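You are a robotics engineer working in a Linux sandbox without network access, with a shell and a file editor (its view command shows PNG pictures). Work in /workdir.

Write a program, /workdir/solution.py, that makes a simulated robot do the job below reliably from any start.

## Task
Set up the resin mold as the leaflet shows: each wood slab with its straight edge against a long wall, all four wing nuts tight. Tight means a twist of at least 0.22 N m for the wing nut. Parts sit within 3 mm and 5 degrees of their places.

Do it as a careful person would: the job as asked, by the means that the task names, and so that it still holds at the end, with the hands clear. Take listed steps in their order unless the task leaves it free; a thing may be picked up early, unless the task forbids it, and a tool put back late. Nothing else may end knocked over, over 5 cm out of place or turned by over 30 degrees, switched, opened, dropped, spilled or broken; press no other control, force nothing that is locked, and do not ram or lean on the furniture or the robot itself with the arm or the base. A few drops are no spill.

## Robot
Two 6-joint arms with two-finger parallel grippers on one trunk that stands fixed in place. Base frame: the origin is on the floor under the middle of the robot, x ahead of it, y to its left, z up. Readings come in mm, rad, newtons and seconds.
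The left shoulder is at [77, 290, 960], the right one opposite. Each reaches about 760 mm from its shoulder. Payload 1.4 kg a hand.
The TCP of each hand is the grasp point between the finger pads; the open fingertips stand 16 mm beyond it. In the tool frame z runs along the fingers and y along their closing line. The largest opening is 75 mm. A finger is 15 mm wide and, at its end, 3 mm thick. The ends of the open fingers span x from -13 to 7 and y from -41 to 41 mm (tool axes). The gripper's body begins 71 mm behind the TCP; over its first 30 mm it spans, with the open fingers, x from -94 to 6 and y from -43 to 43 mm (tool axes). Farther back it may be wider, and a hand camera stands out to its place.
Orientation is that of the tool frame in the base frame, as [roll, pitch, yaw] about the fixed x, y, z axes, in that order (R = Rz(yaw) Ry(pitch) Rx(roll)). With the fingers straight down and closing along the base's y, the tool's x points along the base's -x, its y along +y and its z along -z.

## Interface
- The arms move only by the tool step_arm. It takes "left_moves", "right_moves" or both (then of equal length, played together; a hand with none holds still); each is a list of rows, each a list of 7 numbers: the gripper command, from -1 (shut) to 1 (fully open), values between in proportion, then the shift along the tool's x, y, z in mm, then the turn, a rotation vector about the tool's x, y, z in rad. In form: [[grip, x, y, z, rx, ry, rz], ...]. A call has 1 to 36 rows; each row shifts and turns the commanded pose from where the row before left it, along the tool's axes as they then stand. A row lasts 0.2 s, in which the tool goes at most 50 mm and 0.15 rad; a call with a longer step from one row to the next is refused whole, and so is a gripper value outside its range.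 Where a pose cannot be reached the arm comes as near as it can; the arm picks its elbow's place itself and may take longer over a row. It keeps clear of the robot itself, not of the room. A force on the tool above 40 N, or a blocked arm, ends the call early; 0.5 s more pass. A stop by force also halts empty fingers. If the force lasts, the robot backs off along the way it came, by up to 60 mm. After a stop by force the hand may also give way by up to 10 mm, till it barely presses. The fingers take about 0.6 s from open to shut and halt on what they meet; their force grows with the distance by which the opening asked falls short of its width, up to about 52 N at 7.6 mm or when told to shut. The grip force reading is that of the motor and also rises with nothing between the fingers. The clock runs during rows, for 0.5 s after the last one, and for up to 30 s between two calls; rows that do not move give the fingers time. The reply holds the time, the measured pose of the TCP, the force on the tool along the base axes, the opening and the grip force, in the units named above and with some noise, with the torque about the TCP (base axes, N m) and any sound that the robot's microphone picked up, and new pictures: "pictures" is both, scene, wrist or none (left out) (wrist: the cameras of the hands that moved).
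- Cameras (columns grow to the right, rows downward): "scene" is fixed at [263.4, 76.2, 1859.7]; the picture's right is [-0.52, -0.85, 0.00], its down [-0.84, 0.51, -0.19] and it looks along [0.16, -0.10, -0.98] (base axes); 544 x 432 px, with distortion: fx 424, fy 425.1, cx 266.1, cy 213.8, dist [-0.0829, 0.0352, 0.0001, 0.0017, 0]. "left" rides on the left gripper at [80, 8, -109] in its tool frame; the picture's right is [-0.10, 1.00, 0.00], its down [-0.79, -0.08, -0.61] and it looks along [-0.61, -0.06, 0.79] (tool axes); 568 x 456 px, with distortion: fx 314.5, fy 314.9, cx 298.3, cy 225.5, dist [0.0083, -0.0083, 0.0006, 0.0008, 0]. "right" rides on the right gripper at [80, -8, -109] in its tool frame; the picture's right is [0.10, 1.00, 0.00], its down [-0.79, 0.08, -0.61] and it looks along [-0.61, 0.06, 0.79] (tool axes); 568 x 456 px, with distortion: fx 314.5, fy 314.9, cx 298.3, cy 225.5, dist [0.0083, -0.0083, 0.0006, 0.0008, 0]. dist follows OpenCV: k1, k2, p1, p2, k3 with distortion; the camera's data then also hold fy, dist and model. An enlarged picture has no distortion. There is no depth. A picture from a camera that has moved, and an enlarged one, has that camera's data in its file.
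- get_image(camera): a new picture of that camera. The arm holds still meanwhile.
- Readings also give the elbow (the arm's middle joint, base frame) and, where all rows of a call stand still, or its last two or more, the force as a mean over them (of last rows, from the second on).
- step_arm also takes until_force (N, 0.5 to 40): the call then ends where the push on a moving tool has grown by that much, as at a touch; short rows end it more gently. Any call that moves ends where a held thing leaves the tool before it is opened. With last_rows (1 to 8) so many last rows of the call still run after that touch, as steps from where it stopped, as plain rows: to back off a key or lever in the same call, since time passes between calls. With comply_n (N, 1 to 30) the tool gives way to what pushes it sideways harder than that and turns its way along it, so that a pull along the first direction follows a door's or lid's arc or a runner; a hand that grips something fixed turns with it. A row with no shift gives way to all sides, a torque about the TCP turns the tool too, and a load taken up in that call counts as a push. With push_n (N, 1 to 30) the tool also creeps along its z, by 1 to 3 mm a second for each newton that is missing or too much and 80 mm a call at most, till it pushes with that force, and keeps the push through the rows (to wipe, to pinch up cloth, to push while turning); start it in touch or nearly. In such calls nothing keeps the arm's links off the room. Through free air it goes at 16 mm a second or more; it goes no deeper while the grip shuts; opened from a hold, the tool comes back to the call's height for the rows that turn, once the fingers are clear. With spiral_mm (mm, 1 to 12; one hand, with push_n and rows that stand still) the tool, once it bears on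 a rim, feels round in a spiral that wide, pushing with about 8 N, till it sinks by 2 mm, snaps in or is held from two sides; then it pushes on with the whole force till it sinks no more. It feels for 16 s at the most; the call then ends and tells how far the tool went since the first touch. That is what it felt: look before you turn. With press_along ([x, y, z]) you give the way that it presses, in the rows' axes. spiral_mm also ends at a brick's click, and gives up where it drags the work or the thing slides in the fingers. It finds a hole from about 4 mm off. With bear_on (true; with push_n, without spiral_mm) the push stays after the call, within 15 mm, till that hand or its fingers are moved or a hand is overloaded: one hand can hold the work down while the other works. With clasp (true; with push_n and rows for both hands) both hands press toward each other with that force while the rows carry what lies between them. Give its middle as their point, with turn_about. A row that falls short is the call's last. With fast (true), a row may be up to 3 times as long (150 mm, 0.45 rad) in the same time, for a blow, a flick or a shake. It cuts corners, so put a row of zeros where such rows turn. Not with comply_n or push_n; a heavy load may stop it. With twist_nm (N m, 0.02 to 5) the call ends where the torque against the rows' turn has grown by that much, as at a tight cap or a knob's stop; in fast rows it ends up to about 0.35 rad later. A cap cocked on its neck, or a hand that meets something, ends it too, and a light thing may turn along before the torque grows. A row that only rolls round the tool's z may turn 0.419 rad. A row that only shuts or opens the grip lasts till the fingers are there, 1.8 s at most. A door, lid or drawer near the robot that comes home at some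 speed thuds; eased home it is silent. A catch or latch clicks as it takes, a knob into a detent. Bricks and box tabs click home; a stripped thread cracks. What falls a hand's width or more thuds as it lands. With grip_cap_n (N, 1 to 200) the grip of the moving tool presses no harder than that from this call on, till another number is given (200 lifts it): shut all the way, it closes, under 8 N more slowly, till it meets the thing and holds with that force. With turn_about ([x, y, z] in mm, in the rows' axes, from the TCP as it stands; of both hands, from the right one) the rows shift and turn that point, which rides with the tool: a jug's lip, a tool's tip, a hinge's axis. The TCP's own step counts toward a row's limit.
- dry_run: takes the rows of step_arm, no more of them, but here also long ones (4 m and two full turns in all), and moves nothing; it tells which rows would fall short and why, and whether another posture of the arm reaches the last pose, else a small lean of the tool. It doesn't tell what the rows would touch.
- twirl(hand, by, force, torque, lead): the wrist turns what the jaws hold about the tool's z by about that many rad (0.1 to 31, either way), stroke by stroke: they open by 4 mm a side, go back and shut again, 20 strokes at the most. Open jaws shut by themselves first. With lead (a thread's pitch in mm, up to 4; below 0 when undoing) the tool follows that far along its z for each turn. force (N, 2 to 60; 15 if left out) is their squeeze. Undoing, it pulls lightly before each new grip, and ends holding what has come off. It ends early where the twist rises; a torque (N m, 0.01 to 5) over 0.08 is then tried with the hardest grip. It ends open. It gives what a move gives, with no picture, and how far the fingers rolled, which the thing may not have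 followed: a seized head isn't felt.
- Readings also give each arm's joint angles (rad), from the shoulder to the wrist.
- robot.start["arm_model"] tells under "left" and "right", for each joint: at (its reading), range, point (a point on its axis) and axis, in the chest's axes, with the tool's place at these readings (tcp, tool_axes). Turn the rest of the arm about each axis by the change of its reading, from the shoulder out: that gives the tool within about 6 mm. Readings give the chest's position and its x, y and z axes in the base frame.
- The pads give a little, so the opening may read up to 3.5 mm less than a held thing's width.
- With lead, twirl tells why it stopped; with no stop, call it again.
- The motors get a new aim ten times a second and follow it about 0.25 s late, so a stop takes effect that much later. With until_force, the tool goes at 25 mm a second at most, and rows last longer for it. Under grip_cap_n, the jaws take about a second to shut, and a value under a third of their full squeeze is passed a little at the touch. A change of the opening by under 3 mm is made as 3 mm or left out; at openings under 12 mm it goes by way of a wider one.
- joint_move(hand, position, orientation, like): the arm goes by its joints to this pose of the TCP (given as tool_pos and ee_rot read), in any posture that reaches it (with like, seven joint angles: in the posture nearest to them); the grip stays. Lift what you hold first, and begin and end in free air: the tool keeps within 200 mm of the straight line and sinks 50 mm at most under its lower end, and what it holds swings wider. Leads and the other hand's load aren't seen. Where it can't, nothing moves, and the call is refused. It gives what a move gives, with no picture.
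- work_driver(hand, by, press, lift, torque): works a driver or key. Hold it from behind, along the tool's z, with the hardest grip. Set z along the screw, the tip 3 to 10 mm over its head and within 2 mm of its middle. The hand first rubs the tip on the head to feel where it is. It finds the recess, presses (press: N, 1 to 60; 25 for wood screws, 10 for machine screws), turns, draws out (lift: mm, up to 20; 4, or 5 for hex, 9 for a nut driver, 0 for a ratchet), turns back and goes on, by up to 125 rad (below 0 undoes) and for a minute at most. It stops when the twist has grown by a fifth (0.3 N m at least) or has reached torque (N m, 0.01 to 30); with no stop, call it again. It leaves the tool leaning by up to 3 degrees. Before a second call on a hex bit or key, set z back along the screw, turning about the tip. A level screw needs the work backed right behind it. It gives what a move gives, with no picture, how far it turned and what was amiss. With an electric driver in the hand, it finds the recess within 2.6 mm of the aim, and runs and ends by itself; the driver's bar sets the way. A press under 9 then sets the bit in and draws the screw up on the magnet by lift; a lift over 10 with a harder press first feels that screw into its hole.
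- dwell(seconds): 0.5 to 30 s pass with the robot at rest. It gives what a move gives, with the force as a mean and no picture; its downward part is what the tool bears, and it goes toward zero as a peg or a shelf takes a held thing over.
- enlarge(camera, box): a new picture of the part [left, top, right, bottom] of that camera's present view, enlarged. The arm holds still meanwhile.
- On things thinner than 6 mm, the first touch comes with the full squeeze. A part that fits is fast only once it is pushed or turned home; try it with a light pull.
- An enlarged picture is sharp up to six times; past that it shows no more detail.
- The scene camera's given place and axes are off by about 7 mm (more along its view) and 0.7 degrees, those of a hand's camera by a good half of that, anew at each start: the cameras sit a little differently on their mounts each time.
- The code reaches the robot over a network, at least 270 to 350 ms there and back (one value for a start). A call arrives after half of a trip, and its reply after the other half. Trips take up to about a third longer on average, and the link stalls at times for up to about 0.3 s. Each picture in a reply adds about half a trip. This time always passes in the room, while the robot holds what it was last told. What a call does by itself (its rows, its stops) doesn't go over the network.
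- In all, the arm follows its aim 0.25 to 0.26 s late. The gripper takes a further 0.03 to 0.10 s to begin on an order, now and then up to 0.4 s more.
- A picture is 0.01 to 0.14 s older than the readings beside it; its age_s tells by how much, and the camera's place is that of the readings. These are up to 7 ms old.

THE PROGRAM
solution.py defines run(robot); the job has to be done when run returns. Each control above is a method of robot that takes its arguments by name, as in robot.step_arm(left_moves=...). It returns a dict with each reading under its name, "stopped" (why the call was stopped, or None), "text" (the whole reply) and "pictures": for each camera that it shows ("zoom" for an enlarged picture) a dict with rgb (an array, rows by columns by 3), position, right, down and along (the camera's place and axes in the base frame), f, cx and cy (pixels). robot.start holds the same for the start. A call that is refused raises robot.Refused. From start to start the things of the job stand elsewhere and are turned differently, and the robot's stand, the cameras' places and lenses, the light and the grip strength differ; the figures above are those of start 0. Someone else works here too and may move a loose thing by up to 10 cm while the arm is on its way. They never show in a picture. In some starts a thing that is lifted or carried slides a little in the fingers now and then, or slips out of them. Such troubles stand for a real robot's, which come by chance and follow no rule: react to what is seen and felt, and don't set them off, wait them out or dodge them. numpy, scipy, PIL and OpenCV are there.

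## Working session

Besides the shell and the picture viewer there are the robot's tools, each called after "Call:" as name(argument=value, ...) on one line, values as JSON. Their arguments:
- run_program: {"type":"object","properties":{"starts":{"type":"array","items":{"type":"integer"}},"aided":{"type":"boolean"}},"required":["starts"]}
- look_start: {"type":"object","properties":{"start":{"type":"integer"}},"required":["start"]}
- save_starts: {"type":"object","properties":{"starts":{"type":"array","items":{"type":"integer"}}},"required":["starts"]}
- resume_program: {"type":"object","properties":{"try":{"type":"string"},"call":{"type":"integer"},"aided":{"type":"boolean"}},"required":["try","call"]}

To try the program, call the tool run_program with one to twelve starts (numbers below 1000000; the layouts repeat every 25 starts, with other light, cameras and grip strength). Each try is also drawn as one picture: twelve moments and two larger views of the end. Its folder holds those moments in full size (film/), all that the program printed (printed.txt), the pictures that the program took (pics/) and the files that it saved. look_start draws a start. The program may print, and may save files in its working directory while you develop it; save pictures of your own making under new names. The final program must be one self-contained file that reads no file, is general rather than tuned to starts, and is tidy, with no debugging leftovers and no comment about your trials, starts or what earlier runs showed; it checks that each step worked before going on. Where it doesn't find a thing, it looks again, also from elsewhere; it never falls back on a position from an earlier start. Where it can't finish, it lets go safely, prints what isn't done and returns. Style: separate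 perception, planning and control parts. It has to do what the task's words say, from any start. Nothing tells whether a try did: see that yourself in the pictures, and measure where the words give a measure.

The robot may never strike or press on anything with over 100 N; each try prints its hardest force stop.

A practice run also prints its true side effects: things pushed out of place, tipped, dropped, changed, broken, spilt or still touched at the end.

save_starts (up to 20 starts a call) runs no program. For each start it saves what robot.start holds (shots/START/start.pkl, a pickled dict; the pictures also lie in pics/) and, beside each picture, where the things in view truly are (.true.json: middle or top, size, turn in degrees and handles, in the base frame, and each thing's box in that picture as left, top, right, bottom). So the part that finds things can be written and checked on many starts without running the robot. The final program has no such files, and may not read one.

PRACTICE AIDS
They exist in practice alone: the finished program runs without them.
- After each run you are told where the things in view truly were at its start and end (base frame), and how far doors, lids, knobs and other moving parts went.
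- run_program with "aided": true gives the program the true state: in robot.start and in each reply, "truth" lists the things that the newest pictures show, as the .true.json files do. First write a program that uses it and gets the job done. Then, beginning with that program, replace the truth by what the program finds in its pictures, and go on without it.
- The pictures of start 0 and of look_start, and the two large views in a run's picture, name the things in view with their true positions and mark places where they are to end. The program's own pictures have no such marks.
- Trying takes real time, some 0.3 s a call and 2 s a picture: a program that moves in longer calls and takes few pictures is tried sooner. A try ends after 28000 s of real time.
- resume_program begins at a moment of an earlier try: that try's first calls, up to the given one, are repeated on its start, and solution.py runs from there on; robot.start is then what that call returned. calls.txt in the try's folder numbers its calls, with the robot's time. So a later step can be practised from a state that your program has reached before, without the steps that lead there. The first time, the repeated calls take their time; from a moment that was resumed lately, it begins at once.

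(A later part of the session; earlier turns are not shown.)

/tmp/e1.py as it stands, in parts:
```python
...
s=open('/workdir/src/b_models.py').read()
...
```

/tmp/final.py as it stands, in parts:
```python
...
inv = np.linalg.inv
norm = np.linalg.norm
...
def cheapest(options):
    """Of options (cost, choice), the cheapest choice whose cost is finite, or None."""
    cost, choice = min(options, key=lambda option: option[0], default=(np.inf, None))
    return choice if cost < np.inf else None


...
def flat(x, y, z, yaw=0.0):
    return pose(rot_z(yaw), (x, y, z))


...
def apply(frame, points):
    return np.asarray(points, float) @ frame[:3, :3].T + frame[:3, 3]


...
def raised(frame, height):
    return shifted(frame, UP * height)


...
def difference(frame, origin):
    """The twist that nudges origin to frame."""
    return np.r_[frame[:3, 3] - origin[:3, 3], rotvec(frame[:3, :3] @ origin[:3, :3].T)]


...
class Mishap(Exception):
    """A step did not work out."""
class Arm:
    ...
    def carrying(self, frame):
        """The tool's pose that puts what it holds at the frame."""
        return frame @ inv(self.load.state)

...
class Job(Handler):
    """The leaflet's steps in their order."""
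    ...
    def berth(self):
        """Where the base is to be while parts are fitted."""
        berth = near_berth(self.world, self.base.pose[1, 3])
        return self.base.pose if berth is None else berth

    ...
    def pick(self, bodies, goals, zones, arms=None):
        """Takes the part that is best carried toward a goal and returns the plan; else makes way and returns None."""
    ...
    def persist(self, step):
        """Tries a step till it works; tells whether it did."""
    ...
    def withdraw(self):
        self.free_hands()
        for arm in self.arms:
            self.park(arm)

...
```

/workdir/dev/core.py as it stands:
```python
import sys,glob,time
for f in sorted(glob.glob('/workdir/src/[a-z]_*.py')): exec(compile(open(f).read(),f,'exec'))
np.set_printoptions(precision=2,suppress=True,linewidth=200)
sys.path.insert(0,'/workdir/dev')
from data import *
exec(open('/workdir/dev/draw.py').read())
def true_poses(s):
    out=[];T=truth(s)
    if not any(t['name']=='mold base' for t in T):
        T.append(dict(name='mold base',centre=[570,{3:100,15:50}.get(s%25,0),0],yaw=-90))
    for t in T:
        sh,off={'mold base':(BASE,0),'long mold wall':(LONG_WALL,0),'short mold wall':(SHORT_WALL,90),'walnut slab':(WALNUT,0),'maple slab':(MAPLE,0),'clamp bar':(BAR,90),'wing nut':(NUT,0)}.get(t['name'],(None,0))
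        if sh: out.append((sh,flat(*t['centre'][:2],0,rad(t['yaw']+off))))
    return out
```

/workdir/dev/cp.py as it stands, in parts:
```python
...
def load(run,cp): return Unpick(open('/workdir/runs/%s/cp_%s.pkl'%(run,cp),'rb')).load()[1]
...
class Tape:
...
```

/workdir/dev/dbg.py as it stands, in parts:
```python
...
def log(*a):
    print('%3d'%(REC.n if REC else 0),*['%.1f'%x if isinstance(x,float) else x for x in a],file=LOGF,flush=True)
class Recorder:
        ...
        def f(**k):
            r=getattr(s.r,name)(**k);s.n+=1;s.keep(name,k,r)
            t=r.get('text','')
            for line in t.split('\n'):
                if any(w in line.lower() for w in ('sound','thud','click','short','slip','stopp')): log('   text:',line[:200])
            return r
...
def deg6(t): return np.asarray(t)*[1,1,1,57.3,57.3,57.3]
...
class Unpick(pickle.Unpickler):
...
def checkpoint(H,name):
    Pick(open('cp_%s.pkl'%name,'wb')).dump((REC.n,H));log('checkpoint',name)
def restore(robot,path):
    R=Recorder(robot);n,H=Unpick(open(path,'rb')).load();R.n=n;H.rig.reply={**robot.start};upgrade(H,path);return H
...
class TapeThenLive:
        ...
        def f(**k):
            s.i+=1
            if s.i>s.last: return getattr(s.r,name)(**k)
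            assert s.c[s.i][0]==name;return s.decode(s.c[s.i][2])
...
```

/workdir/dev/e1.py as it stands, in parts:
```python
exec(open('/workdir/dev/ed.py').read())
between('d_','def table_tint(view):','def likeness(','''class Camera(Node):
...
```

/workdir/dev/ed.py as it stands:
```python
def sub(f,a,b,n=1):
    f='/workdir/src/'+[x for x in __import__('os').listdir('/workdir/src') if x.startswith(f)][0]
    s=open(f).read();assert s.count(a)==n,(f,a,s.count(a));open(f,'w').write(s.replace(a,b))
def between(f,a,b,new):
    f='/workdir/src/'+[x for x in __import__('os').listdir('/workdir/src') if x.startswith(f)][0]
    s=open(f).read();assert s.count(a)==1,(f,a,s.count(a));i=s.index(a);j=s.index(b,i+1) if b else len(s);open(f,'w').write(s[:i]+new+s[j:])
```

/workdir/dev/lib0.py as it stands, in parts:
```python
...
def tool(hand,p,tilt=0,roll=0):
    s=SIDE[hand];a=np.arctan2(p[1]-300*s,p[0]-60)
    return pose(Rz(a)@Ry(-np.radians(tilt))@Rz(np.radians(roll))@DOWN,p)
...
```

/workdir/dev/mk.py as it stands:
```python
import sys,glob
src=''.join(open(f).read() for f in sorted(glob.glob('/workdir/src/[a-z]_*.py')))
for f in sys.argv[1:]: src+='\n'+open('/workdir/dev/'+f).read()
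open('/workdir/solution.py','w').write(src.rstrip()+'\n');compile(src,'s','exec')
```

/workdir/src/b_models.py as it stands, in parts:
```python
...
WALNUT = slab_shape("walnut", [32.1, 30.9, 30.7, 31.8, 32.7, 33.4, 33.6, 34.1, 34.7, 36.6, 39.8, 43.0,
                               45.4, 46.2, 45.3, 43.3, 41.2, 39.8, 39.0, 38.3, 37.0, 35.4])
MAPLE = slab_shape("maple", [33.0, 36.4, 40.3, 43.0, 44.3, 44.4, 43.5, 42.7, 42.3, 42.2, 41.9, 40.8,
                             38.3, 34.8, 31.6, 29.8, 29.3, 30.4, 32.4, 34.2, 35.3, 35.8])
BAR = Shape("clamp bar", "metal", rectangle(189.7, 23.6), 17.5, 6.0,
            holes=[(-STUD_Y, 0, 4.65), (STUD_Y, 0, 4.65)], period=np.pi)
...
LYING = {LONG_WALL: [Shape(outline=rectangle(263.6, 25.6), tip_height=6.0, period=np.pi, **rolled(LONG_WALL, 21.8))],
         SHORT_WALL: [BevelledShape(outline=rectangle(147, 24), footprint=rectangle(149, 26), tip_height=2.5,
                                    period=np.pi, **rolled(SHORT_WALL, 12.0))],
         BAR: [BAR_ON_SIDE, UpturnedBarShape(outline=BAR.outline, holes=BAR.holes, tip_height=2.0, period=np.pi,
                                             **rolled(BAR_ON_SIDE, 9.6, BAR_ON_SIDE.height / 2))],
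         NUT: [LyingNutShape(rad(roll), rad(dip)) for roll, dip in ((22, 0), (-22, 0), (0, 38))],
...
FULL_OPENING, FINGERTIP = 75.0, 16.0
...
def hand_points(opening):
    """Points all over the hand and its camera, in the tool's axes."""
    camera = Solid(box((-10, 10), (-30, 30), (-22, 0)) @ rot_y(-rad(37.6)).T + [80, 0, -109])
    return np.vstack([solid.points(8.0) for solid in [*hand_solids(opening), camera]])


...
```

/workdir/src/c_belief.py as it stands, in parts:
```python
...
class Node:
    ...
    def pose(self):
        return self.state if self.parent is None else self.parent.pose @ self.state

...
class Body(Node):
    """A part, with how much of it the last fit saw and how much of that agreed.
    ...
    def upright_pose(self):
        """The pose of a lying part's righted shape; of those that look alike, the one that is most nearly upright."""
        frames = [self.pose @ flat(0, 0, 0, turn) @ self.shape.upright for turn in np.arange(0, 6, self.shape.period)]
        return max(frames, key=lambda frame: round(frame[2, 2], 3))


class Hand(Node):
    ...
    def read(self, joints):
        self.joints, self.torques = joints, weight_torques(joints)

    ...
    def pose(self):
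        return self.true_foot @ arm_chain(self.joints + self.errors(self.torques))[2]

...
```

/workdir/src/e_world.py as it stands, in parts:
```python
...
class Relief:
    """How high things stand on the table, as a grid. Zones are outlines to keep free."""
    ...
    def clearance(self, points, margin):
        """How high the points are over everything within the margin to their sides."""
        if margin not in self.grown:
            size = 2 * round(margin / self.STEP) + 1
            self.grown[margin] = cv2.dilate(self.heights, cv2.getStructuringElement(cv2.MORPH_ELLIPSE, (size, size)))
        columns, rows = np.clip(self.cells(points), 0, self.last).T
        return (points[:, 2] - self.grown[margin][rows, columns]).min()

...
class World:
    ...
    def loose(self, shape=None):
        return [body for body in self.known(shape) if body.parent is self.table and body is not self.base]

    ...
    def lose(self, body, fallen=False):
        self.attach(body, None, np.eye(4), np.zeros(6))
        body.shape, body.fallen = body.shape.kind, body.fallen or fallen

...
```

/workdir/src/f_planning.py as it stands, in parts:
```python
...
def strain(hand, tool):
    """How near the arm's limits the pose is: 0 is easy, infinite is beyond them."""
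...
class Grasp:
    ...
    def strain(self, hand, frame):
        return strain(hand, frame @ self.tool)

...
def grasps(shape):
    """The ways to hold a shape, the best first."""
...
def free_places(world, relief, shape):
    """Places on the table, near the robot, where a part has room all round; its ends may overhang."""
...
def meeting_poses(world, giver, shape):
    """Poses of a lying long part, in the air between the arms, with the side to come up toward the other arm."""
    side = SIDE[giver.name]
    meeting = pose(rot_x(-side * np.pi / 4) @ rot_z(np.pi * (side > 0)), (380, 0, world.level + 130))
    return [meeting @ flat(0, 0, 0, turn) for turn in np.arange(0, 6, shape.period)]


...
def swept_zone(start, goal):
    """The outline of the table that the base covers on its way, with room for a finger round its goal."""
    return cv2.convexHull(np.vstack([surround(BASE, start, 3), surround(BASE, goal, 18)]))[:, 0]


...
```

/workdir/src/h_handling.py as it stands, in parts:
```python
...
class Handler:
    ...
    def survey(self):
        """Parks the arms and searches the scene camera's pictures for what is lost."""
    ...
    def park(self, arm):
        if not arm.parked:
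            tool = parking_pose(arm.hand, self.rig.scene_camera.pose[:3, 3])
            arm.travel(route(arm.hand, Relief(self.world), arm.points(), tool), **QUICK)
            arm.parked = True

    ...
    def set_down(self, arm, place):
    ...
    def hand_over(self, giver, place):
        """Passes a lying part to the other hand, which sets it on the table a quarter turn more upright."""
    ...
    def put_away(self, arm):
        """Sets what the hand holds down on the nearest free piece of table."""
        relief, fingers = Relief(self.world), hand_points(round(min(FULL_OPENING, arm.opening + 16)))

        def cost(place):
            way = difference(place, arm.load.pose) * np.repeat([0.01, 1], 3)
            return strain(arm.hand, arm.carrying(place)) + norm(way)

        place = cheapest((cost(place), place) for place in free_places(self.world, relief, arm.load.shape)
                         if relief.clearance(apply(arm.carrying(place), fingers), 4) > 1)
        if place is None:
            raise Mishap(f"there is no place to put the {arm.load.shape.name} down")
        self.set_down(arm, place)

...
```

```bash
cd /workdir; grep -v "      try" runs/042_start135/log.txt | cut -c1-130 | head -90; ls runs/042_start135/ov | tr '\n' ' '
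```

```text
129 plan walnut slab right False 4.4 [ 541.7 -197.1] [ 386. -365.]
130    look r 517 0.98 
133   over [-2.1  0.  -2.1  0.1 -0.   0.2]
134   lower [-0.9 -0.9 -0.4 -0.   0.3  0. ]
135   shut 47.6 47.6
136    look r 550 0.98 
136   held [ 1.  -0.1  0.4 -0.2  0.3  0. ]
137    look r 555 0.94 
139   down [-0.4  1.  -0.7  0.1  0.1 -0.1]
142    look r 514 0.96 
142 plan walnut slab right True 0.5 [ 385.2 -364.2] [401.    3.4]
143    look r 534 0.95 
144   over [-0.1 -0.1  2.   0.4 -0.  -0.6]
145   lower [-0.9  0.3 -0.5 -0.2  0.4  0.2]
146   shut 47.4 48.4
147    look r 546 0.95 
147   held [ 1.  -0.2  0.6 -0.1  0.1 -0.3]
148    text: stopped in row 7 (right hand): the held thing left the tool; the commanded pose is now the measured one
148 MISHAP the right arm was stopped: stopped in row 7 (right hand): the held thing left the tool; the commanded pose is now the m
149   ALERT dropped walnut slab [ 435.9 -276.7  828.4]
156    found walnut slab False 0.98 [ 362.7 -327.8    0.    -0.    -0.   108.7] False
156 survey lost []
156 plan walnut slab right True 1.4 [ 362.7 -327.9] [380.   0.]
157    look r 516 0.96 
158   over [ 0.3  0.2 -0.   0.  -0.1 -0.1]
159   lower [-0.2 -0.6  0.1  0.  -0.1 -0.1]
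160   shut 36.8 37.4
161    look r 436 0.98 
161   held [ 0.9 -0.3 -1.3 -0.1  0.5 -0.9]
162    look r 550 0.96 
165   meet [-0.9 -1.8 -0.6  0.1  0.1  0.2] -22.7
166   shut 17.5 18.0
171    look l 797 0.97 
173   down [-0.8  1.6  0.7  0.1  0.1  0.1]
176    look l 886 0.99 
176 plan walnut slab left False 3.4 [407. 186.] [364. 285.]
177    look l 865 0.99 
178   over [-1.2  0.1  0.6  0.1  0.3 -0.3]
179   lower [ 1.1  0.  -0.6  0.1  0.1  0.2]
180   shut 17.5 18.0
181    look l 780 1.00 
181   held [-0.3  0.1 -0.   0.1  0.7 -0.2]
182    look l 373 1.00 
184   down [-2.1 -0.  -0.  -0.3  0.3 -0.4]
187    look l 486 0.92 
187 plan walnut slab left True 1.0 [361.8 285.1] [380.   0.]
188    look l 400 0.97 
191   over [ 1.3 -0.1  0.6  0.  -0.1 -0. ]
193   lower [ 0.4 -0.3 -0.7 -0.1  0.1 -0.1]
194   shut 17.5 18.0
195    look l 373 0.97 
195   held [-0.3 -0.2 -1.1 -0.1 -0.6 -0.2]
196    look l 603 0.94 mol 20 0.58 win 37 0.63
199   meet [ 0.7 -0.4  0.4  0.2 -0.5 -0.1] -31.4
200   shut 37.5 37.4
205    look r 699 0.91 win 61 0.45
207   down [ 2.4  0.4  1.   0.3 -0.4  0.3]
210    look r 737 0.91 win 70 0.41
214    found walnut slab True 0.96 [ 410.6 -189.9    0.    -0.    -0.    -0.3] False
214 survey lost []
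214 plan walnut slab right False 3.6 [ 410.5 -189.9] [ 386. -365.]
215    look r 689 0.97 
216   over [-0.3 -0.2 -0.4 -0.1  0.4  0. ]
217   lower [ 3.2 -0.   0.   0.1 -0.3 -0.1]
218   shut 47.6 47.6
219    look r 727 0.97 
219   held [-3.6  0.  -1.1 -0.  -0.3 -0.1]
220    look r 582 0.79 win 131 0.26
222   down [ 0.2 -0.2 -0.4 -0.1 -0.   0.1]
225    look r 651 0.84 win 124 0.33
225 plan walnut slab right True 0.5 [ 385.8 -365.4] [400.7   3.3]
226    look r 587 0.89 win 55 0.43
227   over [ 0.5 -0.4  0.8 -0.2  0.1 -0.1]
228   lower [-1.8 -0.2 -1.4  0.1  0.2 -0.1]
229   shut 47.4 48.4
230    look r 502 0.94 
230   held [-0.8 -0.3  0.3 -0.1 -0.4 -0. ]
231    look r 598 0.95 mol 43 0.61
232    look r 584 0.96 mol 36 0.44
232   line [-0.3 -0.6  0.7  0.1  0.1  0.4]
233   work [  1.6  -2.1 -10.   -0.6  -0.6   0.3]
234   home [-0.9 -0.3  0.   0.  -0.1  0.1]
237    look r 644 0.96 mol 35 0.55
237   mounted walnut slab [-0.8  0.8  0.  -0.  -0.  -0.2] 225.9 1.0
237 checkpoint end
130.jpg 136.jpg 137.jpg 142.jpg 143.jpg 147.jpg 157.jpg 161.jpg 162.jpg 171.jpg 176.jpg 177.jpg 181.jpg 182.jpg 187.jpg 188.jpg 195.jpg 196.jpg 205.jpg 210.jpg 215.jpg 219.jpg 220.jpg 225.jpg 226.jpg 230.jpg 231.jpg 232.jpg 237.jpg 
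```

View /workdir/runs/042_start135/film.png

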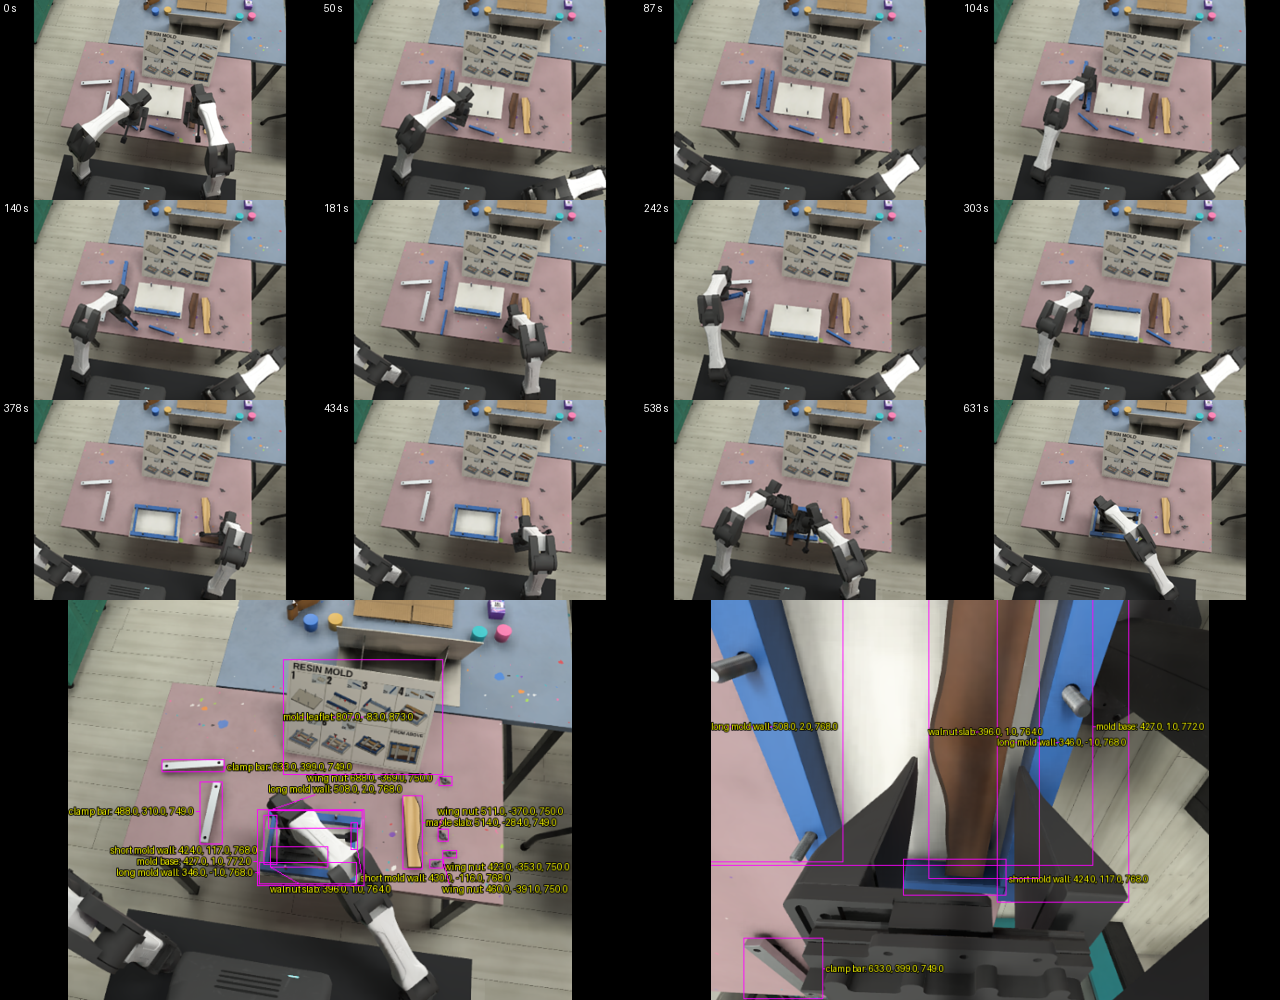

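```bash
cd /workdir; cat > dev/flip.py <<'E'
OVR={}
_up=Body.upright_pose.fget
def _up2(s):
    if s.shape in OVR: return max([s.pose@flat(0,0,0,t)@OVR[s.shape] for t in np.arange(0,6,s.shape.period)],key=lambda f: round(f[2,2],3))
    return _up(s)
Body.upright_pose=property(_up2)
def unroll(H,body,target,half):
    shape=body.shape;saved=shape.righted;ex={g:g.exact for g in grasps(shape)}
    for g in ex: g.exact=g.exact and abs(g.tool[0,3])>=27 and g.tool[0,3]*g.tool[0,2]<0.1
    shape.righted=target;OVR[shape]=inv(target.upright)
    for _ in range(4):
        giver=H.arms[int(body.pose[1,3]<0)]
        goals=[m@flat(0,0,0,np.pi*half) for m in meeting_poses(H.world,giver,shape)]
        plan=H.pick([body],goals,[swept_zone(H.base.pose,H.berth())],[giver])
        if plan is None: continue
        if plan.final: H.hand_over(plan.arm,plan.place);break
        H.set_down(plan.arm,plan.place)
    shape.righted=saved;del OVR[shape]
    for g in ex: g.exact=ex[g]
def forget(H,body):
    kind=body.shape.kind;log('FORGET',body.shape.__class__.__name__,deg6(difference(body.state,np.eye(4))))
    H.world.lose(body,fallen=True);H.survey();log('NOW',body.shape.__class__.__name__,deg6(difference(body.state,np.eye(4))))
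E
cat > dev/_res.py <<'E'
def run(robot):
    H=restore(robot,'/workdir/runs/041_start131/cp_05.pkl');W=H.world
    m,w,b=W.loose(MAPLE)[0],W.loose(WALNUT)[0],min(W.loose(BAR),key=lambda b:b.pose[1,3])
    unroll(H,w,LYING[WALNUT][0],0)
    unroll(H,b,LYING[BAR][0],0)
    unroll(H,b,LYING[BAR][1],1)
    unroll(H,m,LYING[MAPLE][0],0)
    for a in H.arms: H.park(a)
    checkpoint(H,'a')
    for x in (m,w,b): forget(H,x)
    checkpoint(H,'b')
E
python dev/mk.py dbg.py flip.py _res.py; grep "checkpoint 05" runs/041_start131/log.txt
```

```text
115 checkpoint 05
```

Call:
resume_program(try="041_start131", call=115)

```text
start 131: the program crashed; ended at 465 s after 70 calls; force stops 0; side effects: river bar0 is still touched; picture: runs/043_start131/film.png
truly, at the start (base frame, mm): long mold wall middle [527.0, 261.0, 753.0], turned -1.0 degrees; short mold wall middle [391.0, 107.0, 753.0], turned -174.0 degrees; walnut slab middle [522.0, -150.0, 749.0], turned -10.0 degrees; clamp bar middle [592.0, 370.0, 749.0], turned -89.0 degrees; long mold wall middle [550.0, 303.0, 753.0], turned -1.0 degrees; short mold wall middle [374.0, -79.0, 753.0], turned -1.0 degrees; maple slab middle [530.0, -250.0, 749.0], turned 0.0 degrees; clamp bar middle [558.0, 471.0, 749.0], turned -73.0 degrees; wing nut middle [466.0, -378.0, 750.0], turned -70.0 degrees; wing nut middle [407.0, -344.0, 750.0], turned 148.0 degrees; wing nut middle [590.0, -316.0, 750.0], turned 22.0 degrees; wing nut middle [636.0, -413.0, 750.0], turned -176.0 degrees; mold base middle [570.0, 50.0, 772.0], turned -90.0 degrees
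truly, at the end (base frame, mm): long mold wall middle [342.0, 49.0, 768.0], turned -89.0 degrees; short mold wall middle [420.0, 167.0, 768.0], turned -89.0 degrees; walnut slab middle [403.0, 236.0, 764.0], turned 0.0 degrees; clamp bar middle [378.0, -8.0, 875.0], turned -88.0 degrees; long mold wall middle [505.0, 53.0, 768.0], turned 91.0 degrees; short mold wall middle [425.0, -65.0, 768.0], turned -89.0 degrees; maple slab middle [530.0, -250.0, 749.0], turned 0.0 degrees; clamp bar middle [558.0, 471.0, 749.0], turned -73.0 degrees; wing nut middle [466.0, -378.0, 750.0], turned -70.0 degrees; wing nut middle [407.0, -344.0, 750.0], turned 148.0 degrees; wing nut middle [590.0, -316.0, 750.0], turned 22.0 degrees; wing nut middle [636.0, -413.0, 750.0], turned -176.0 degrees; mold base middle [424.0, 51.0, 772.0], turned -89.0 degrees; mold leaflet middle [819.0, 50.0, 873.0], turned -90.0 degrees
Traceback (most recent call last):
  File "solution.py", line 2810, in run
    unroll(H,b,LYING[BAR][1],1)
    ~~~~~~^^^^^^^^^^^^^^^^^^^^^
  File "solution.py", line 2797, in unroll
    if plan.final: H.hand_over(plan.arm,plan.place);break
                   ~~~~~~~~~~~^^^^^^^^^^^^^^^^^^^^^
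  File "solution.py", line 2262, in hand_over
    self.put_away(taker)
    ~~~~~~~~~~~~~^^^^^^^
  File "solution.py", line 2295, in put_away
    raise Mishap(f"there is no place to put the {arm.load.shape.name} down")
<run_path>.Mishap: there is no place to put the clamp bar down
```

```bash
cd /workdir; grep -v "      try" runs/043_start131/log.txt | cut -c1-130 | tail -22;  ls runs/043_start131/ov | tr '\n' ' '
```

```text
156   down [ 1.8  0.1  3.2  0.1 -0.3  0. ]
159    look r 749 0.98 
159 plan clamp bar right False 3.4 [ 407.4 -115.4] [ 406. -215.]
160    look r 853 0.97 
161   over [ 1.  -0.3 -0.7 -0.4  0.2  0. ]
162   lower [ 2.   0.2  0.1  0.3 -0.2 -0.1]
163   shut 9.8 9.6
164    look r 813 0.97 
164   held [-3.2 -0.  -1.2 -0.5 -1.   0.1]
165    look r 370 0.94 
167   down [-2.4  1.4  1.3  0.3  0.5  0.1]
170    look r 465 0.97 
170 plan clamp bar right True 1.0 [ 405.  -215.4] [380.   0.]
171    look r 596 0.94 
173   over [ 1.1 -0.3  1.5  0.1 -0.2  0.1]
174   lower [ 1.2  0.4  1.1 -0.1 -0.3 -0.2]
175   shut 9.8 9.6
176    look r 439 0.92 
176   held [-0.5  0.  -0.6  0.3 -1.4  0. ]
177    look r 868 0.95 
180   meet [ 0.5  0.2  3.1 -0.2 -0.2 -0. ] -40.0
181   shut 23.4 23.6
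116.jpg 120.jpg 121.jpg 130.jpg 136.jpg 137.jpg 143.jpg 144.jpg 153.jpg 159.jpg 160.jpg 164.jpg 165.jpg 170.jpg 171.jpg 176.jpg 177.jpg 
```

```bash
cd /workdir; cat > /tmp/e2.py <<'E'
exec(open('/workdir/dev/ed.py').read())
between('h_','''        relief, fingers = Relief(self.world), hand_points''','''        if place is None:
            raise Mishap(f"there is no place to put''','''        relief, fingers = Relief(self.world), hand_points(round(min(FULL_OPENING, arm.opening + 16)))
        proud = np.clip(1.5 - apply(inv(arm.load.state), fingers)[:, 2].min(), 0, 8)  # the fingertips may stand out
        places = [raised(place, proud) for place in free_places(self.world, relief, arm.load.shape)]

        def cost(place):
            way = difference(place, arm.load.pose) * np.repeat([0.01, 1], 3)
            return strain(arm.hand, arm.carrying(place)) + norm(way)

        place = cheapest((cost(place), place) for place in places
                         if relief.clearance(apply(arm.carrying(place), fingers), 4) > 1)
''')
E
python /tmp/e2.py; python dev/mk.py dbg.py flip.py _res.py
```

```text
(no output)
```

Call:
resume_program(try="041_start131", call=115)

```text
start 131: the program ran to its end; ended at 565 s after 107 calls; force stops 0; side effects: none; picture: runs/044_start131/film.png
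truly, at the start (base frame, mm): long mold wall middle [527.0, 261.0, 753.0], turned -1.0 degrees; short mold wall middle [391.0, 107.0, 753.0], turned -174.0 degrees; walnut slab middle [522.0, -150.0, 749.0], turned -10.0 degrees; clamp bar middle [592.0, 370.0, 749.0], turned -89.0 degrees; long mold wall middle [550.0, 303.0, 753.0], turned -1.0 degrees; short mold wall middle [374.0, -79.0, 753.0], turned -1.0 degrees; maple slab middle [530.0, -250.0, 749.0], turned 0.0 degrees; clamp bar middle [558.0, 471.0, 749.0], turned -73.0 degrees; wing nut middle [466.0, -378.0, 750.0], turned -70.0 degrees; wing nut middle [407.0, -344.0, 750.0], turned 148.0 degrees; wing nut middle [590.0, -316.0, 750.0], turned 22.0 degrees; wing nut middle [636.0, -413.0, 750.0], turned -176.0 degrees; mold base middle [570.0, 50.0, 772.0], turned -90.0 degrees
truly, at the end (base frame, mm): long mold wall middle [342.0, 49.0, 768.0], turned -89.0 degrees; short mold wall middle [420.0, 167.0, 768.0], turned -89.0 degrees; walnut slab middle [405.0, 236.0, 764.0], turned 0.0 degrees; clamp bar middle [445.0, 337.0, 749.0], turned -113.0 degrees; long mold wall middle [505.0, 53.0, 768.0], turned 91.0 degrees; short mold wall middle [425.0, -65.0, 768.0], turned -89.0 degrees; maple slab middle [403.0, -166.0, 763.0], turned 0.0 degrees; clamp bar middle [558.0, 471.0, 749.0], turned -73.0 degrees; wing nut middle [466.0, -378.0, 750.0], turned -70.0 degrees; wing nut middle [407.0, -344.0, 750.0], turned 148.0 degrees; wing nut middle [590.0, -316.0, 750.0], turned 22.0 degrees; wing nut middle [636.0, -413.0, 750.0], turned -176.0 degrees
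```

```bash
cd /workdir; sed -n '/checkpoint a/,$p' runs/044_start131/log.txt | awk '!/ try / || $(NF-1)>0.4' | cut -c1-170 | tail -42
```

```text
214       try maple slab False [ 404. -164.    0.    0.    0.  180.] [ 405.8 -166.8    0.     0.    -0.   179.9] 243 0.97 1.00
214    found maple slab False 0.86 [ 405.8 -166.8    0.     0.    -0.   179.9] False
214 survey lost []
214 NOW EdgewiseSlabShape [ 405.7 -166.9    0.     0.    -0.   179.9]
214 FORGET EdgewiseSlabShape [408.6 234.8   0.   -0.   -0.  180. ]
218       try walnut slab True [412. 234.   0.   0.   0. 177.] [412.9 230.   -0.   -0.    0.  177.7] 147 0.52 1.00
218       try walnut slab True [412. 234.   0.   0.   0.  -3.] [413.3 238.3   0.   -0.   -0.   -2.1] 154 0.62 1.00
218       try walnut slab True [ 400.3 -160.7   46.6    0.     0.   177. ] [ 399.4 -160.7   45.7    4.    -1.6  176.3] 272 0.57 1.00
218       try walnut slab True [ 400.3 -160.7   46.6    0.     0.    -3. ] [ 400.1 -161.7   46.3   -2.4    5.1   -4.4] 270 0.46 1.00
218       try walnut slab False [406. 230.   0.   0.   0.   0.] [409.3 235.5   0.    0.   -0.    0. ] 130 0.71 1.00
218       try walnut slab False [406. 230.   0.   0.   0. 180.] [ 408.3  235.3   -0.    -0.     0.  -180. ] 130 1.00 1.00
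218       try walnut slab False [410. 234.   0.   0.   0.   0.] [413.5 235.7   0.    0.   -0.    4.1] 149 0.47 1.00
218       try walnut slab False [410. 234.   0.   0.   0. 180.] [ 413.5  235.3    0.     0.     0.  -177.6] 150 0.53 1.00
218       try walnut slab False [ 400.3 -160.7   46.6    0.     0.     0. ] [ 399.8 -159.3   46.4    0.7    5.     1.1] 272 0.43 1.00
218       try walnut slab False [ 400.3 -160.7   46.6    0.     0.   180. ] [ 399.9 -159.4   46.    -7.4    8.1 -178.1] 274 0.45 1.00
218    found walnut slab False 0.89 [ 408.3  235.3   -0.    -0.     0.  -180. ] False
218 survey lost []
218 NOW EdgewiseSlabShape [ 408.3  235.3   -0.    -0.     0.  -180. ]
218 FORGET UpturnedBarShape [448.4 335.3  -0.   -0.    0.  157.3]
222       try clamp bar True [448. 332.   0.   0.   0. 156.] [446.7 332.5  -0.    0.    0.  157.4] 153 1.00 1.00
222       try clamp bar True [804. 590.   0.   0.   0.   0.] [804.1 597.    0.   -0.   -0.   -0. ] 57 0.42 1.00
222       try clamp bar True [416.5 -82.   31.1   0.    9.6   0. ] [415.2 -78.   31.   -0.6   8.6   1.1] 157 0.67 1.00
222       try clamp bar True [478.4  36.4  14.8   0.    0.   90. ] [480.   35.8  15.    1.5   1.1  91.3] 269 0.67 1.00
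222       try clamp bar True [398.2 -45.2  33.    0.   11.3   0. ] [396.7 -48.5  33.1   1.4   8.8   1. ] 126 0.46 1.00
222       try clamp bar False [442. 324.   0.   0.   0. 156.] [443.6 323.5   0.   -0.   -0.  157.4] 141 0.61 1.00
222       try clamp bar False [442. 324.   0.   0.   0. -24.] [443.5 323.5  -0.   -0.   -0.  -22.7] 148 0.56 1.00
222       try clamp bar False [448. 336.   0.   0.   0. 156.] [446.4 337.   -0.   -0.    0.  157.4] 140 0.55 1.00
222       try clamp bar False [448. 336.   0.   0.   0. -24.] [446.9 336.8  -0.   -0.   -0.  -22.6] 148 0.53 1.00
222       try clamp bar False [804. 588.   0.   0.   0. 180.] [ 802.9  588.7   -0.     0.    -0.  -180. ] 50 0.44 1.00
222       try clamp bar False [407.4 -84.   14.8   0.    0.    3. ] [408.1 -83.6  14.9   3.6   0.1   1.1] 189 0.66 1.00
222       try clamp bar False [ 407.4  -84.    14.8   -0.    -0.  -177. ] [ 405.1  -85.    14.9    1.8    0.4 -178.9] 158 0.76 1.00
222       try clamp bar False [441.6 174.3  41.2   0.    0.    3. ] [438.3 177.   43.3  12.9   8.5   2.5] 276 0.60 1.00
222       try clamp bar False [ 441.6  174.3   41.2   -0.    -0.  -177. ] [ 439.1  176.3   43.4  -11.    17.4 -176.3] 275 0.65 1.00
222       try clamp bar False [484.3  38.3  14.8   0.    0.   90. ] [486.   41.1  15.3  -0.9  -0.3  91.1] 236 0.73 1.00
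222       try clamp bar False [484.3  38.3  14.8   0.    0.  -90. ] [486.   41.2  15.3   0.5  -0.8 -88.9] 283 0.66 1.00
222       try clamp bar False [448. 336.   0.   0.   0. 156.] [447.9 335.6  -0.    0.    0.  157.4] 189 0.96 1.00
222       try clamp bar False [416.5 -82.   31.1   0.    9.6   0. ] [416.9 -78.   31.3  -0.2   4.9   1.1] 197 0.60 1.00
222       try clamp bar False [480.4  36.4  14.8   0.    0.   90. ] [482.2  36.5  14.9   1.6   2.2  91.1] 347 0.56 1.00
222    found clamp bar False 1.01 [447.9 335.6  -0.    0.    0.  157.4] False
222 survey lost []
222 NOW UpturnedBarShape [447.9 335.6  -0.    0.    0.  157.3]
222 checkpoint b
```

View /workdir/runs/044_start131/film.png

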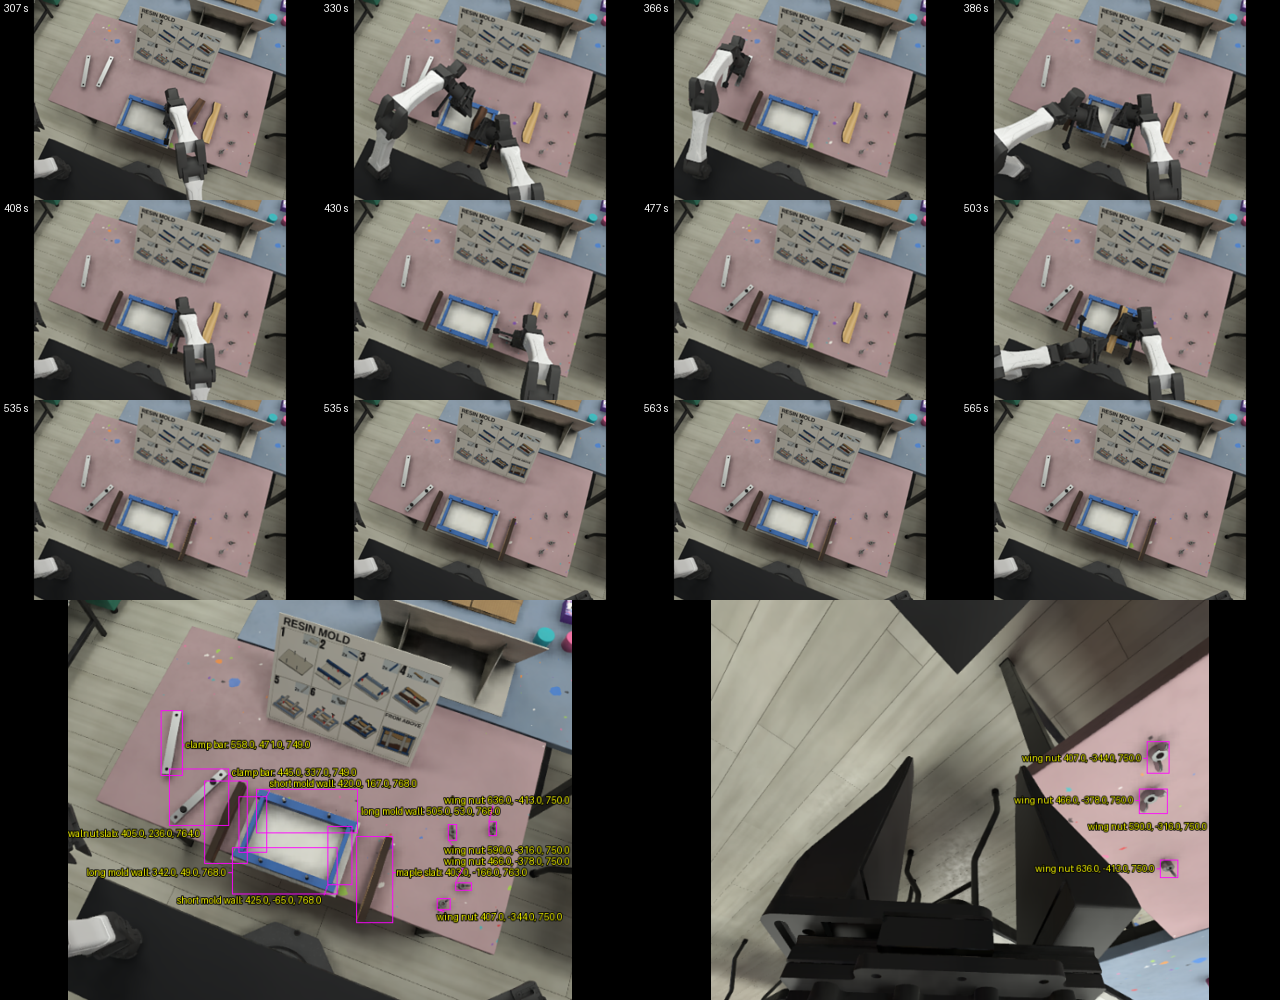

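```bash
cd /workdir; cat > dev/_res.py <<'E'
def run(robot):
    H=restore(robot,'/workdir/runs/044_start131/cp_b.pkl');W=H.world
    forget(H,max(W.loose(BAR),key=lambda b:b.pose[1,3]))
    steps=list(H.steps())
    for name,step in steps[5:11]:
        log('STEP',name)
        if not H.persist(step): break
    H.withdraw()
E
python dev/mk.py dbg.py flip.py _res.py; tail -1 runs/044_start131/calls.txt
```

```text
222 564.6 s enlarge
```

Call:
resume_program(try="044_start131", call=222)

```text
start 131: the program ran to its end; ended at 2292 s after 925 calls; force stops 0; side effects: none; picture: runs/045_start131/film.png
truly, at the start (base frame, mm): long mold wall middle [527.0, 261.0, 753.0], turned -1.0 degrees; short mold wall middle [391.0, 107.0, 753.0], turned -174.0 degrees; walnut slab middle [522.0, -150.0, 749.0], turned -10.0 degrees; clamp bar middle [592.0, 370.0, 749.0], turned -89.0 degrees; long mold wall middle [550.0, 303.0, 753.0], turned -1.0 degrees; short mold wall middle [374.0, -79.0, 753.0], turned -1.0 degrees; maple slab middle [530.0, -250.0, 749.0], turned 0.0 degrees; clamp bar middle [558.0, 471.0, 749.0], turned -73.0 degrees; wing nut middle [466.0, -378.0, 750.0], turned -70.0 degrees; wing nut middle [407.0, -344.0, 750.0], turned 148.0 degrees; wing nut middle [590.0, -316.0, 750.0], turned 22.0 degrees; wing nut middle [636.0, -413.0, 750.0], turned -176.0 degrees; mold base middle [570.0, 50.0, 772.0], turned -90.0 degrees
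truly, at the end (base frame, mm): long mold wall middle [342.0, 49.0, 768.0], turned -89.0 degrees; short mold wall middle [420.0, 167.0, 768.0], turned -88.0 degrees; walnut slab middle [377.0, 48.0, 764.0], turned -89.0 degrees; clamp bar middle [405.0, -187.0, 752.0], turned 51.0 degrees; long mold wall middle [505.0, 53.0, 768.0], turned 91.0 degrees; short mold wall middle [426.0, -66.0, 768.0], turned -88.0 degrees; maple slab middle [471.0, 51.0, 764.0], turned 91.0 degrees; clamp bar middle [422.0, 111.0, 782.0], turned -89.0 degrees; wing nut middle [466.0, -378.0, 750.0], turned -70.0 degrees; wing nut middle [407.0, -344.0, 750.0], turned 148.0 degrees; wing nut middle [590.0, -316.0, 750.0], turned 22.0 degrees; wing nut middle [636.0, -413.0, 750.0], turned -176.0 degrees
```

```bash
cd /workdir; L=runs/045_start131/log.txt; grep " try clamp" $L | head -20 | awk '$(NF-1)>0.6' | cut -c1-150; grep -E "STEP|MISHAP|plan|found|MISSING|meet|mounted|ALERT" $L | cut -c1-120 | head -75
```

```text
226       try clamp bar True [560. 470.   0.   0.   0.  18.] [560.8 470.1  -0.   -0.    0.   17.1] 138 1.00 1.00
226       try clamp bar True [478.4  36.4  14.8   0.    0.   90. ] [480.3  36.6  15.4   1.3  -0.8  91.5] 271 0.69 1.00
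226       try clamp bar True [416.5 -82.   31.1   0.    9.6   0. ] [415.2 -78.1  31.1  -0.7   8.6   1.1] 157 0.67 1.00
226       try clamp bar False [407.4 -84.   14.8   0.    0.    3. ] [407.6 -84.1  14.9   2.5  -0.4   1.1] 190 0.68 1.00
226       try clamp bar False [ 407.4  -84.    14.8   -0.    -0.  -177. ] [ 406.   -85.    14.8    0.     0.5 -178.9] 155 0.75 1.00
226       try clamp bar False [441.6 174.3  41.2   0.    0.    3. ] [436.1 176.1  43.4  10.9   8.5   2.7] 264 0.64 1.00
226       try clamp bar False [ 441.6  174.3   41.2   -0.    -0.  -177. ] [ 439.   176.    43.5  -11.1   16.5 -176.4] 274 0.66 1.00
226       try clamp bar False [564. 474.   0.   0.   0.  18.] [563.1 473.9   0.    0.   -0.   17.1] 173 0.79 1.00
226    found clamp bar True 1.00 [560.8 470.1  -0.   -0.    0.   17.1] False
226 STEP the walnut slab
226 plan walnut slab left True 1.0 [408.3 235.3] [380.   0.]
235   meet [ 2.2  1.   1.  -0.1 -0.7 -0.1] -31.4
251    found walnut slab True 1.00 [ 409.7 -239.8   -0.    -0.     0.    -0.4] False
251 plan walnut slab right False 3.6 [ 409.7 -239.8] [ 516. -315.]
262 plan walnut slab right True 0.6 [ 513.4 -315.4] [394.   49.3]
275   mounted walnut slab [ 1.9 -2.7 -0.   0.  -0.  -0.1] 200.9 1.0
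275 STEP the walnut slab against its wall
283 STEP the maple slab
283 plan maple slab right False 3.3 [ 406.  -166.7] [ 406. -240.]
295 plan maple slab right True 1.0 [ 404.  -238.1] [380.   0.]
304   meet [ 0.7 -0.8  1.3  0.1  0.  -0. ] 63.0
320    found maple slab True 1.00 [ 406.5 -165.     0.    -0.     0.   179.9] False
320 plan maple slab left True 2.7 [ 406.4 -165. ] [458.7  50.7]
333   mounted maple slab [-1.4 -0.1  0.   0.   0.   0.3] 154.3 1.0
333 STEP the maple slab against its wall
339 STEP a clamp bar
339 plan clamp bar left True 0.6 [560.8 470.3] [424.6 109.7]
356   mounted clamp bar [-0.   0.1  0.  -0.   0.  -0.4] 150.5 1.0
356 STEP a clamp bar
356 plan clamp bar left True 1.0 [447.9 335.7] [380.   0.]
365   meet [ 1.2  1.2  1.4  0.2 -0.2 -0.1] 21.4
376 plan clamp bar right False 3.3 [ 405.7 -114.1] [ 406. -190.]
387 plan clamp bar right False 3.0 [ 409.  -190.1] [ 406. -190.]
399 plan clamp bar right False 3.0 [ 405.3 -189.4] [ 406. -190.]
410 plan clamp bar right False 3.0 [ 403.8 -190.6] [ 406. -190.]
421 plan clamp bar right False 3.0 [ 407.5 -190.8] [ 406. -190.]
433 plan clamp bar right False 3.0 [ 404.  -188.9] [ 406. -190.]
445 plan clamp bar right False 3.0 [ 405.3 -190.5] [ 406. -190.]
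456 MISHAP no way was found to bring a clamp bar
459 plan clamp bar right False 3.0 [ 406.9 -191.1] [ 406. -190.]
471 plan clamp bar right False 3.0 [ 404.7 -189.6] [ 406. -190.]
482 plan clamp bar right False 3.0 [ 404.8 -190.2] [ 406. -190.]
497 plan clamp bar right False 3.0 [ 405.4 -188.2] [ 406. -190.]
508 plan clamp bar right False 3.0 [ 403.4 -190.3] [ 406. -190.]
520 plan clamp bar right False 3.0 [ 404.8 -189.8] [ 406. -190.]
531 plan clamp bar right False 3.0 [ 406.8 -189.9] [ 406. -190.]
542 plan clamp bar right False 3.0 [ 404.3 -188.5] [ 406. -190.]
553 MISHAP no way was found to bring a clamp bar
556 plan clamp bar right False 3.0 [ 408.3 -189.9] [ 406. -190.]
567 plan clamp bar right False 3.0 [ 404. -190.] [ 406. -190.]
579 plan clamp bar right False 3.0 [ 405.9 -188.9] [ 406. -190.]
592 plan clamp bar right False 3.0 [ 405.3 -189.6] [ 406. -190.]
604 plan clamp bar right False 3.0 [ 406.1 -190.3] [ 406. -190.]
616 plan clamp bar right False 3.0 [ 402.5 -189.6] [ 406. -190.]
627 plan clamp bar right False 3.0 [ 404.2 -190. ] [ 406. -190.]
639 plan clamp bar right False 3.0 [ 404.6 -189.8] [ 406. -190.]
651 MISHAP no way was found to bring a clamp bar
654 plan clamp bar right False 3.0 [ 404.8 -189.4] [ 406. -190.]
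666 plan clamp bar right False 3.0 [ 405.1 -189. ] [ 406. -190.]
677 plan clamp bar right False 3.0 [ 404.7 -190.1] [ 406. -190.]
689 plan clamp bar right False 3.0 [ 404.5 -190.3] [ 406. -190.]
700 plan clamp bar right False 3.0 [ 403.6 -190.3] [ 406. -190.]
713 plan clamp bar right False 3.0 [ 404.1 -188.6] [ 406. -190.]
726 plan clamp bar right False 3.0 [ 404.5 -191. ] [ 406. -190.]
738 plan clamp bar right False 3.0 [ 405.1 -189.7] [ 406. -190.]
750 MISHAP no way was found to bring a clamp bar
753 plan clamp bar right False 3.0 [ 407.  -190.3] [ 406. -190.]
766 plan clamp bar right False 3.0 [ 404.8 -191.1] [ 406. -190.]
780 plan clamp bar right False 3.0 [ 406.6 -188.8] [ 406. -190.]
792 plan clamp bar right False 3.0 [ 404.1 -189.5] [ 406. -190.]
803 plan clamp bar right False 3.0 [ 407.1 -191.4] [ 406. -190.]
815 plan clamp bar right False 3.0 [ 405.  -188.5] [ 406. -190.]
826 plan clamp bar right False 3.0 [ 407.6 -191.2] [ 406. -190.]
839 plan clamp bar right False 3.0 [ 404.8 -188.8] [ 406. -190.]
851 MISHAP no way was found to bring a clamp bar
854 plan clamp bar right False 3.0 [ 405.8 -190. ] [ 406. -190.]
865 plan clamp bar right False 3.0 [ 404.2 -190.7] [ 406. -190.]
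877 plan clamp bar right False 3.0 [ 405.8 -190.2] [ 406. -190.]
888 plan clamp bar right False 3.0 [ 405.5 -190.3] [ 406. -190.]
901 plan clamp bar right False 3.0 [ 405.  -190.1] [ 406. -190.]
913 plan clamp bar right False 3.0 [ 405.  -190.3] [ 406. -190.]
925 plan clamp bar right False 3.0 [ 405.8 -189.4] [ 406. -190.]
937 plan clamp bar right False 3.0 [ 404.3 -189.5] [ 406. -190.]
```

```bash
cd /workdir; cat > /tmp/t.py <<'E'
exec(open('/workdir/dev/cp.py').read());exec(open('/workdir/dev/flip.py').read())
os.chdir('/tmp')
class Stop(BaseException): pass
H=restore(Tape('045_start131',222,222),'/workdir/runs/044_start131/cp_b.pkl');W=H.world
_pick=Job.pick
def pick(s,*a,**k):
    if REC.n>=387: checkpoint(s,'loop');raise Stop
    return _pick(s,*a,**k)
Job.pick=pick
forget(H,max(W.loose(BAR),key=lambda b:b.pose[1,3]))
try:
    for name,step in list(H.steps())[5:11]: step()
except Stop: pass
E
time python /tmp/t.py; cat > /tmp/t2.py <<'E'
exec(open('/workdir/dev/cp.py').read())
H=Unpick(open('/tmp/cp_loop.pkl','rb')).load()[1];W=H.world;b=W.loose(BAR)[0];arm=H.arms[1]
print(b.shape.__class__,deg6(difference(b.state,np.eye(4))))
goal=meeting_poses(W,arm,b.shape)[0];R=Relief(W);O=Relief(W,[b])
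for g in grasps(b.shape):
    if g.exact and g.strain(arm.hand,goal)<np.inf:
        P=apply(b.pose@g.tool,hand_points(round(g.opening)))
        print(g.tool[:3,3],g.tool[0,2].round(2),g.tool[1,1].round(),'%.1f %.1f'%(g.strain(arm.hand,goal),g.strain(arm.hand,b.pose)),R.clearance(P,2),O.clearance(P,2),clearance(b.shape.extras,apply(g.tool,hand_points(round(g.opening)))))
E
python /tmp/t2.py
```

```text
<class '__main__.LyingBarShape'> [ 409.  -190.1    0.     0.     0.   135. ]
[-30.   0.  24.] 0.0 1.0 0.0 inf 7.999877489851883 7.999877489851883 9.096079999999994
[30.  0. 24.] 0.0 1.0 0.0 0.0 -1.4002582735192846 8.00085397988687 1.5238799999999983
[-31.4   0.   24.8] 0.17 1.0 0.0 inf 7.999901582121652 7.999901582121652 9.455603279618657
[31.5  0.  25. ] -0.19 1.0 0.0 0.0 -3.3394278293500292 7.629407837559938 0.09331114015732211
[-32.7   0.   25.1] 0.34 1.0 0.0 inf 7.999927909375515 7.999927909375515 9.089421402012682
[33.   0.  25.5] -0.37 1.0 2.5 0.0 -10.465297671580629 -10.465297671580629 0.0
[-40.   0.  24.] 0.0 1.0 0.0 inf -11.400065531924838 7.999714741512662 0.0
[40.  0. 24.] 0.0 1.0 0.0 0.0 -11.40022169356007 8.001016728225977 0.0
[-41.4   0.   24.8] 0.17 1.0 0.0 inf -11.40000217646957 7.999738833782544 0.0
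[41.5  0.  25. ] -0.19 1.0 0.0 0.0 -11.400248629739622 6.805554719140446 0.0
[-33.8   0.   24.9] 0.47 1.0 0.0 inf 7.9999500444764635 7.9999500444764635 8.691650201821268
[-42.7   0.   25.1] 0.34 1.0 0.0 inf -11.400015112401206 7.999765161036294 0.2784088555925024
[-34.6   0.   24.5] 0.57 1.0 0.0 inf 7.999969828364328 7.999969828364328 8.153888507732589
[-43.8   0.   24.9] 0.47 1.0 0.0 inf -6.0196231976296986 7.999787296137242 0.7421728943556118
[-44.6   0.   24.5] 0.57 1.0 0.0 inf -6.435995879442885 7.999807080025221 0.28435497238135454
[-40.   0.  24.] 0.0 1.0 0.0 inf -15.802481141701378 7.999786724019373 -0.5629200000000054
[40.  0. 24.] 0.0 1.0 0.0 0.0 -15.800877052640203 8.001088710732688 -3.0999999999999996
[-42.7   0.   25.1] 0.34 1.0 0.0 inf -15.802430722177746 7.9998371435430045 0.2784088555925024
[-44.6   0.   24.5] 0.57 1.0 0.0 inf -15.802388803188819 7.999879062531932 0.28435497238135454
real	1m7.775s
user	1m27.087s
sys	0m1.115s
```

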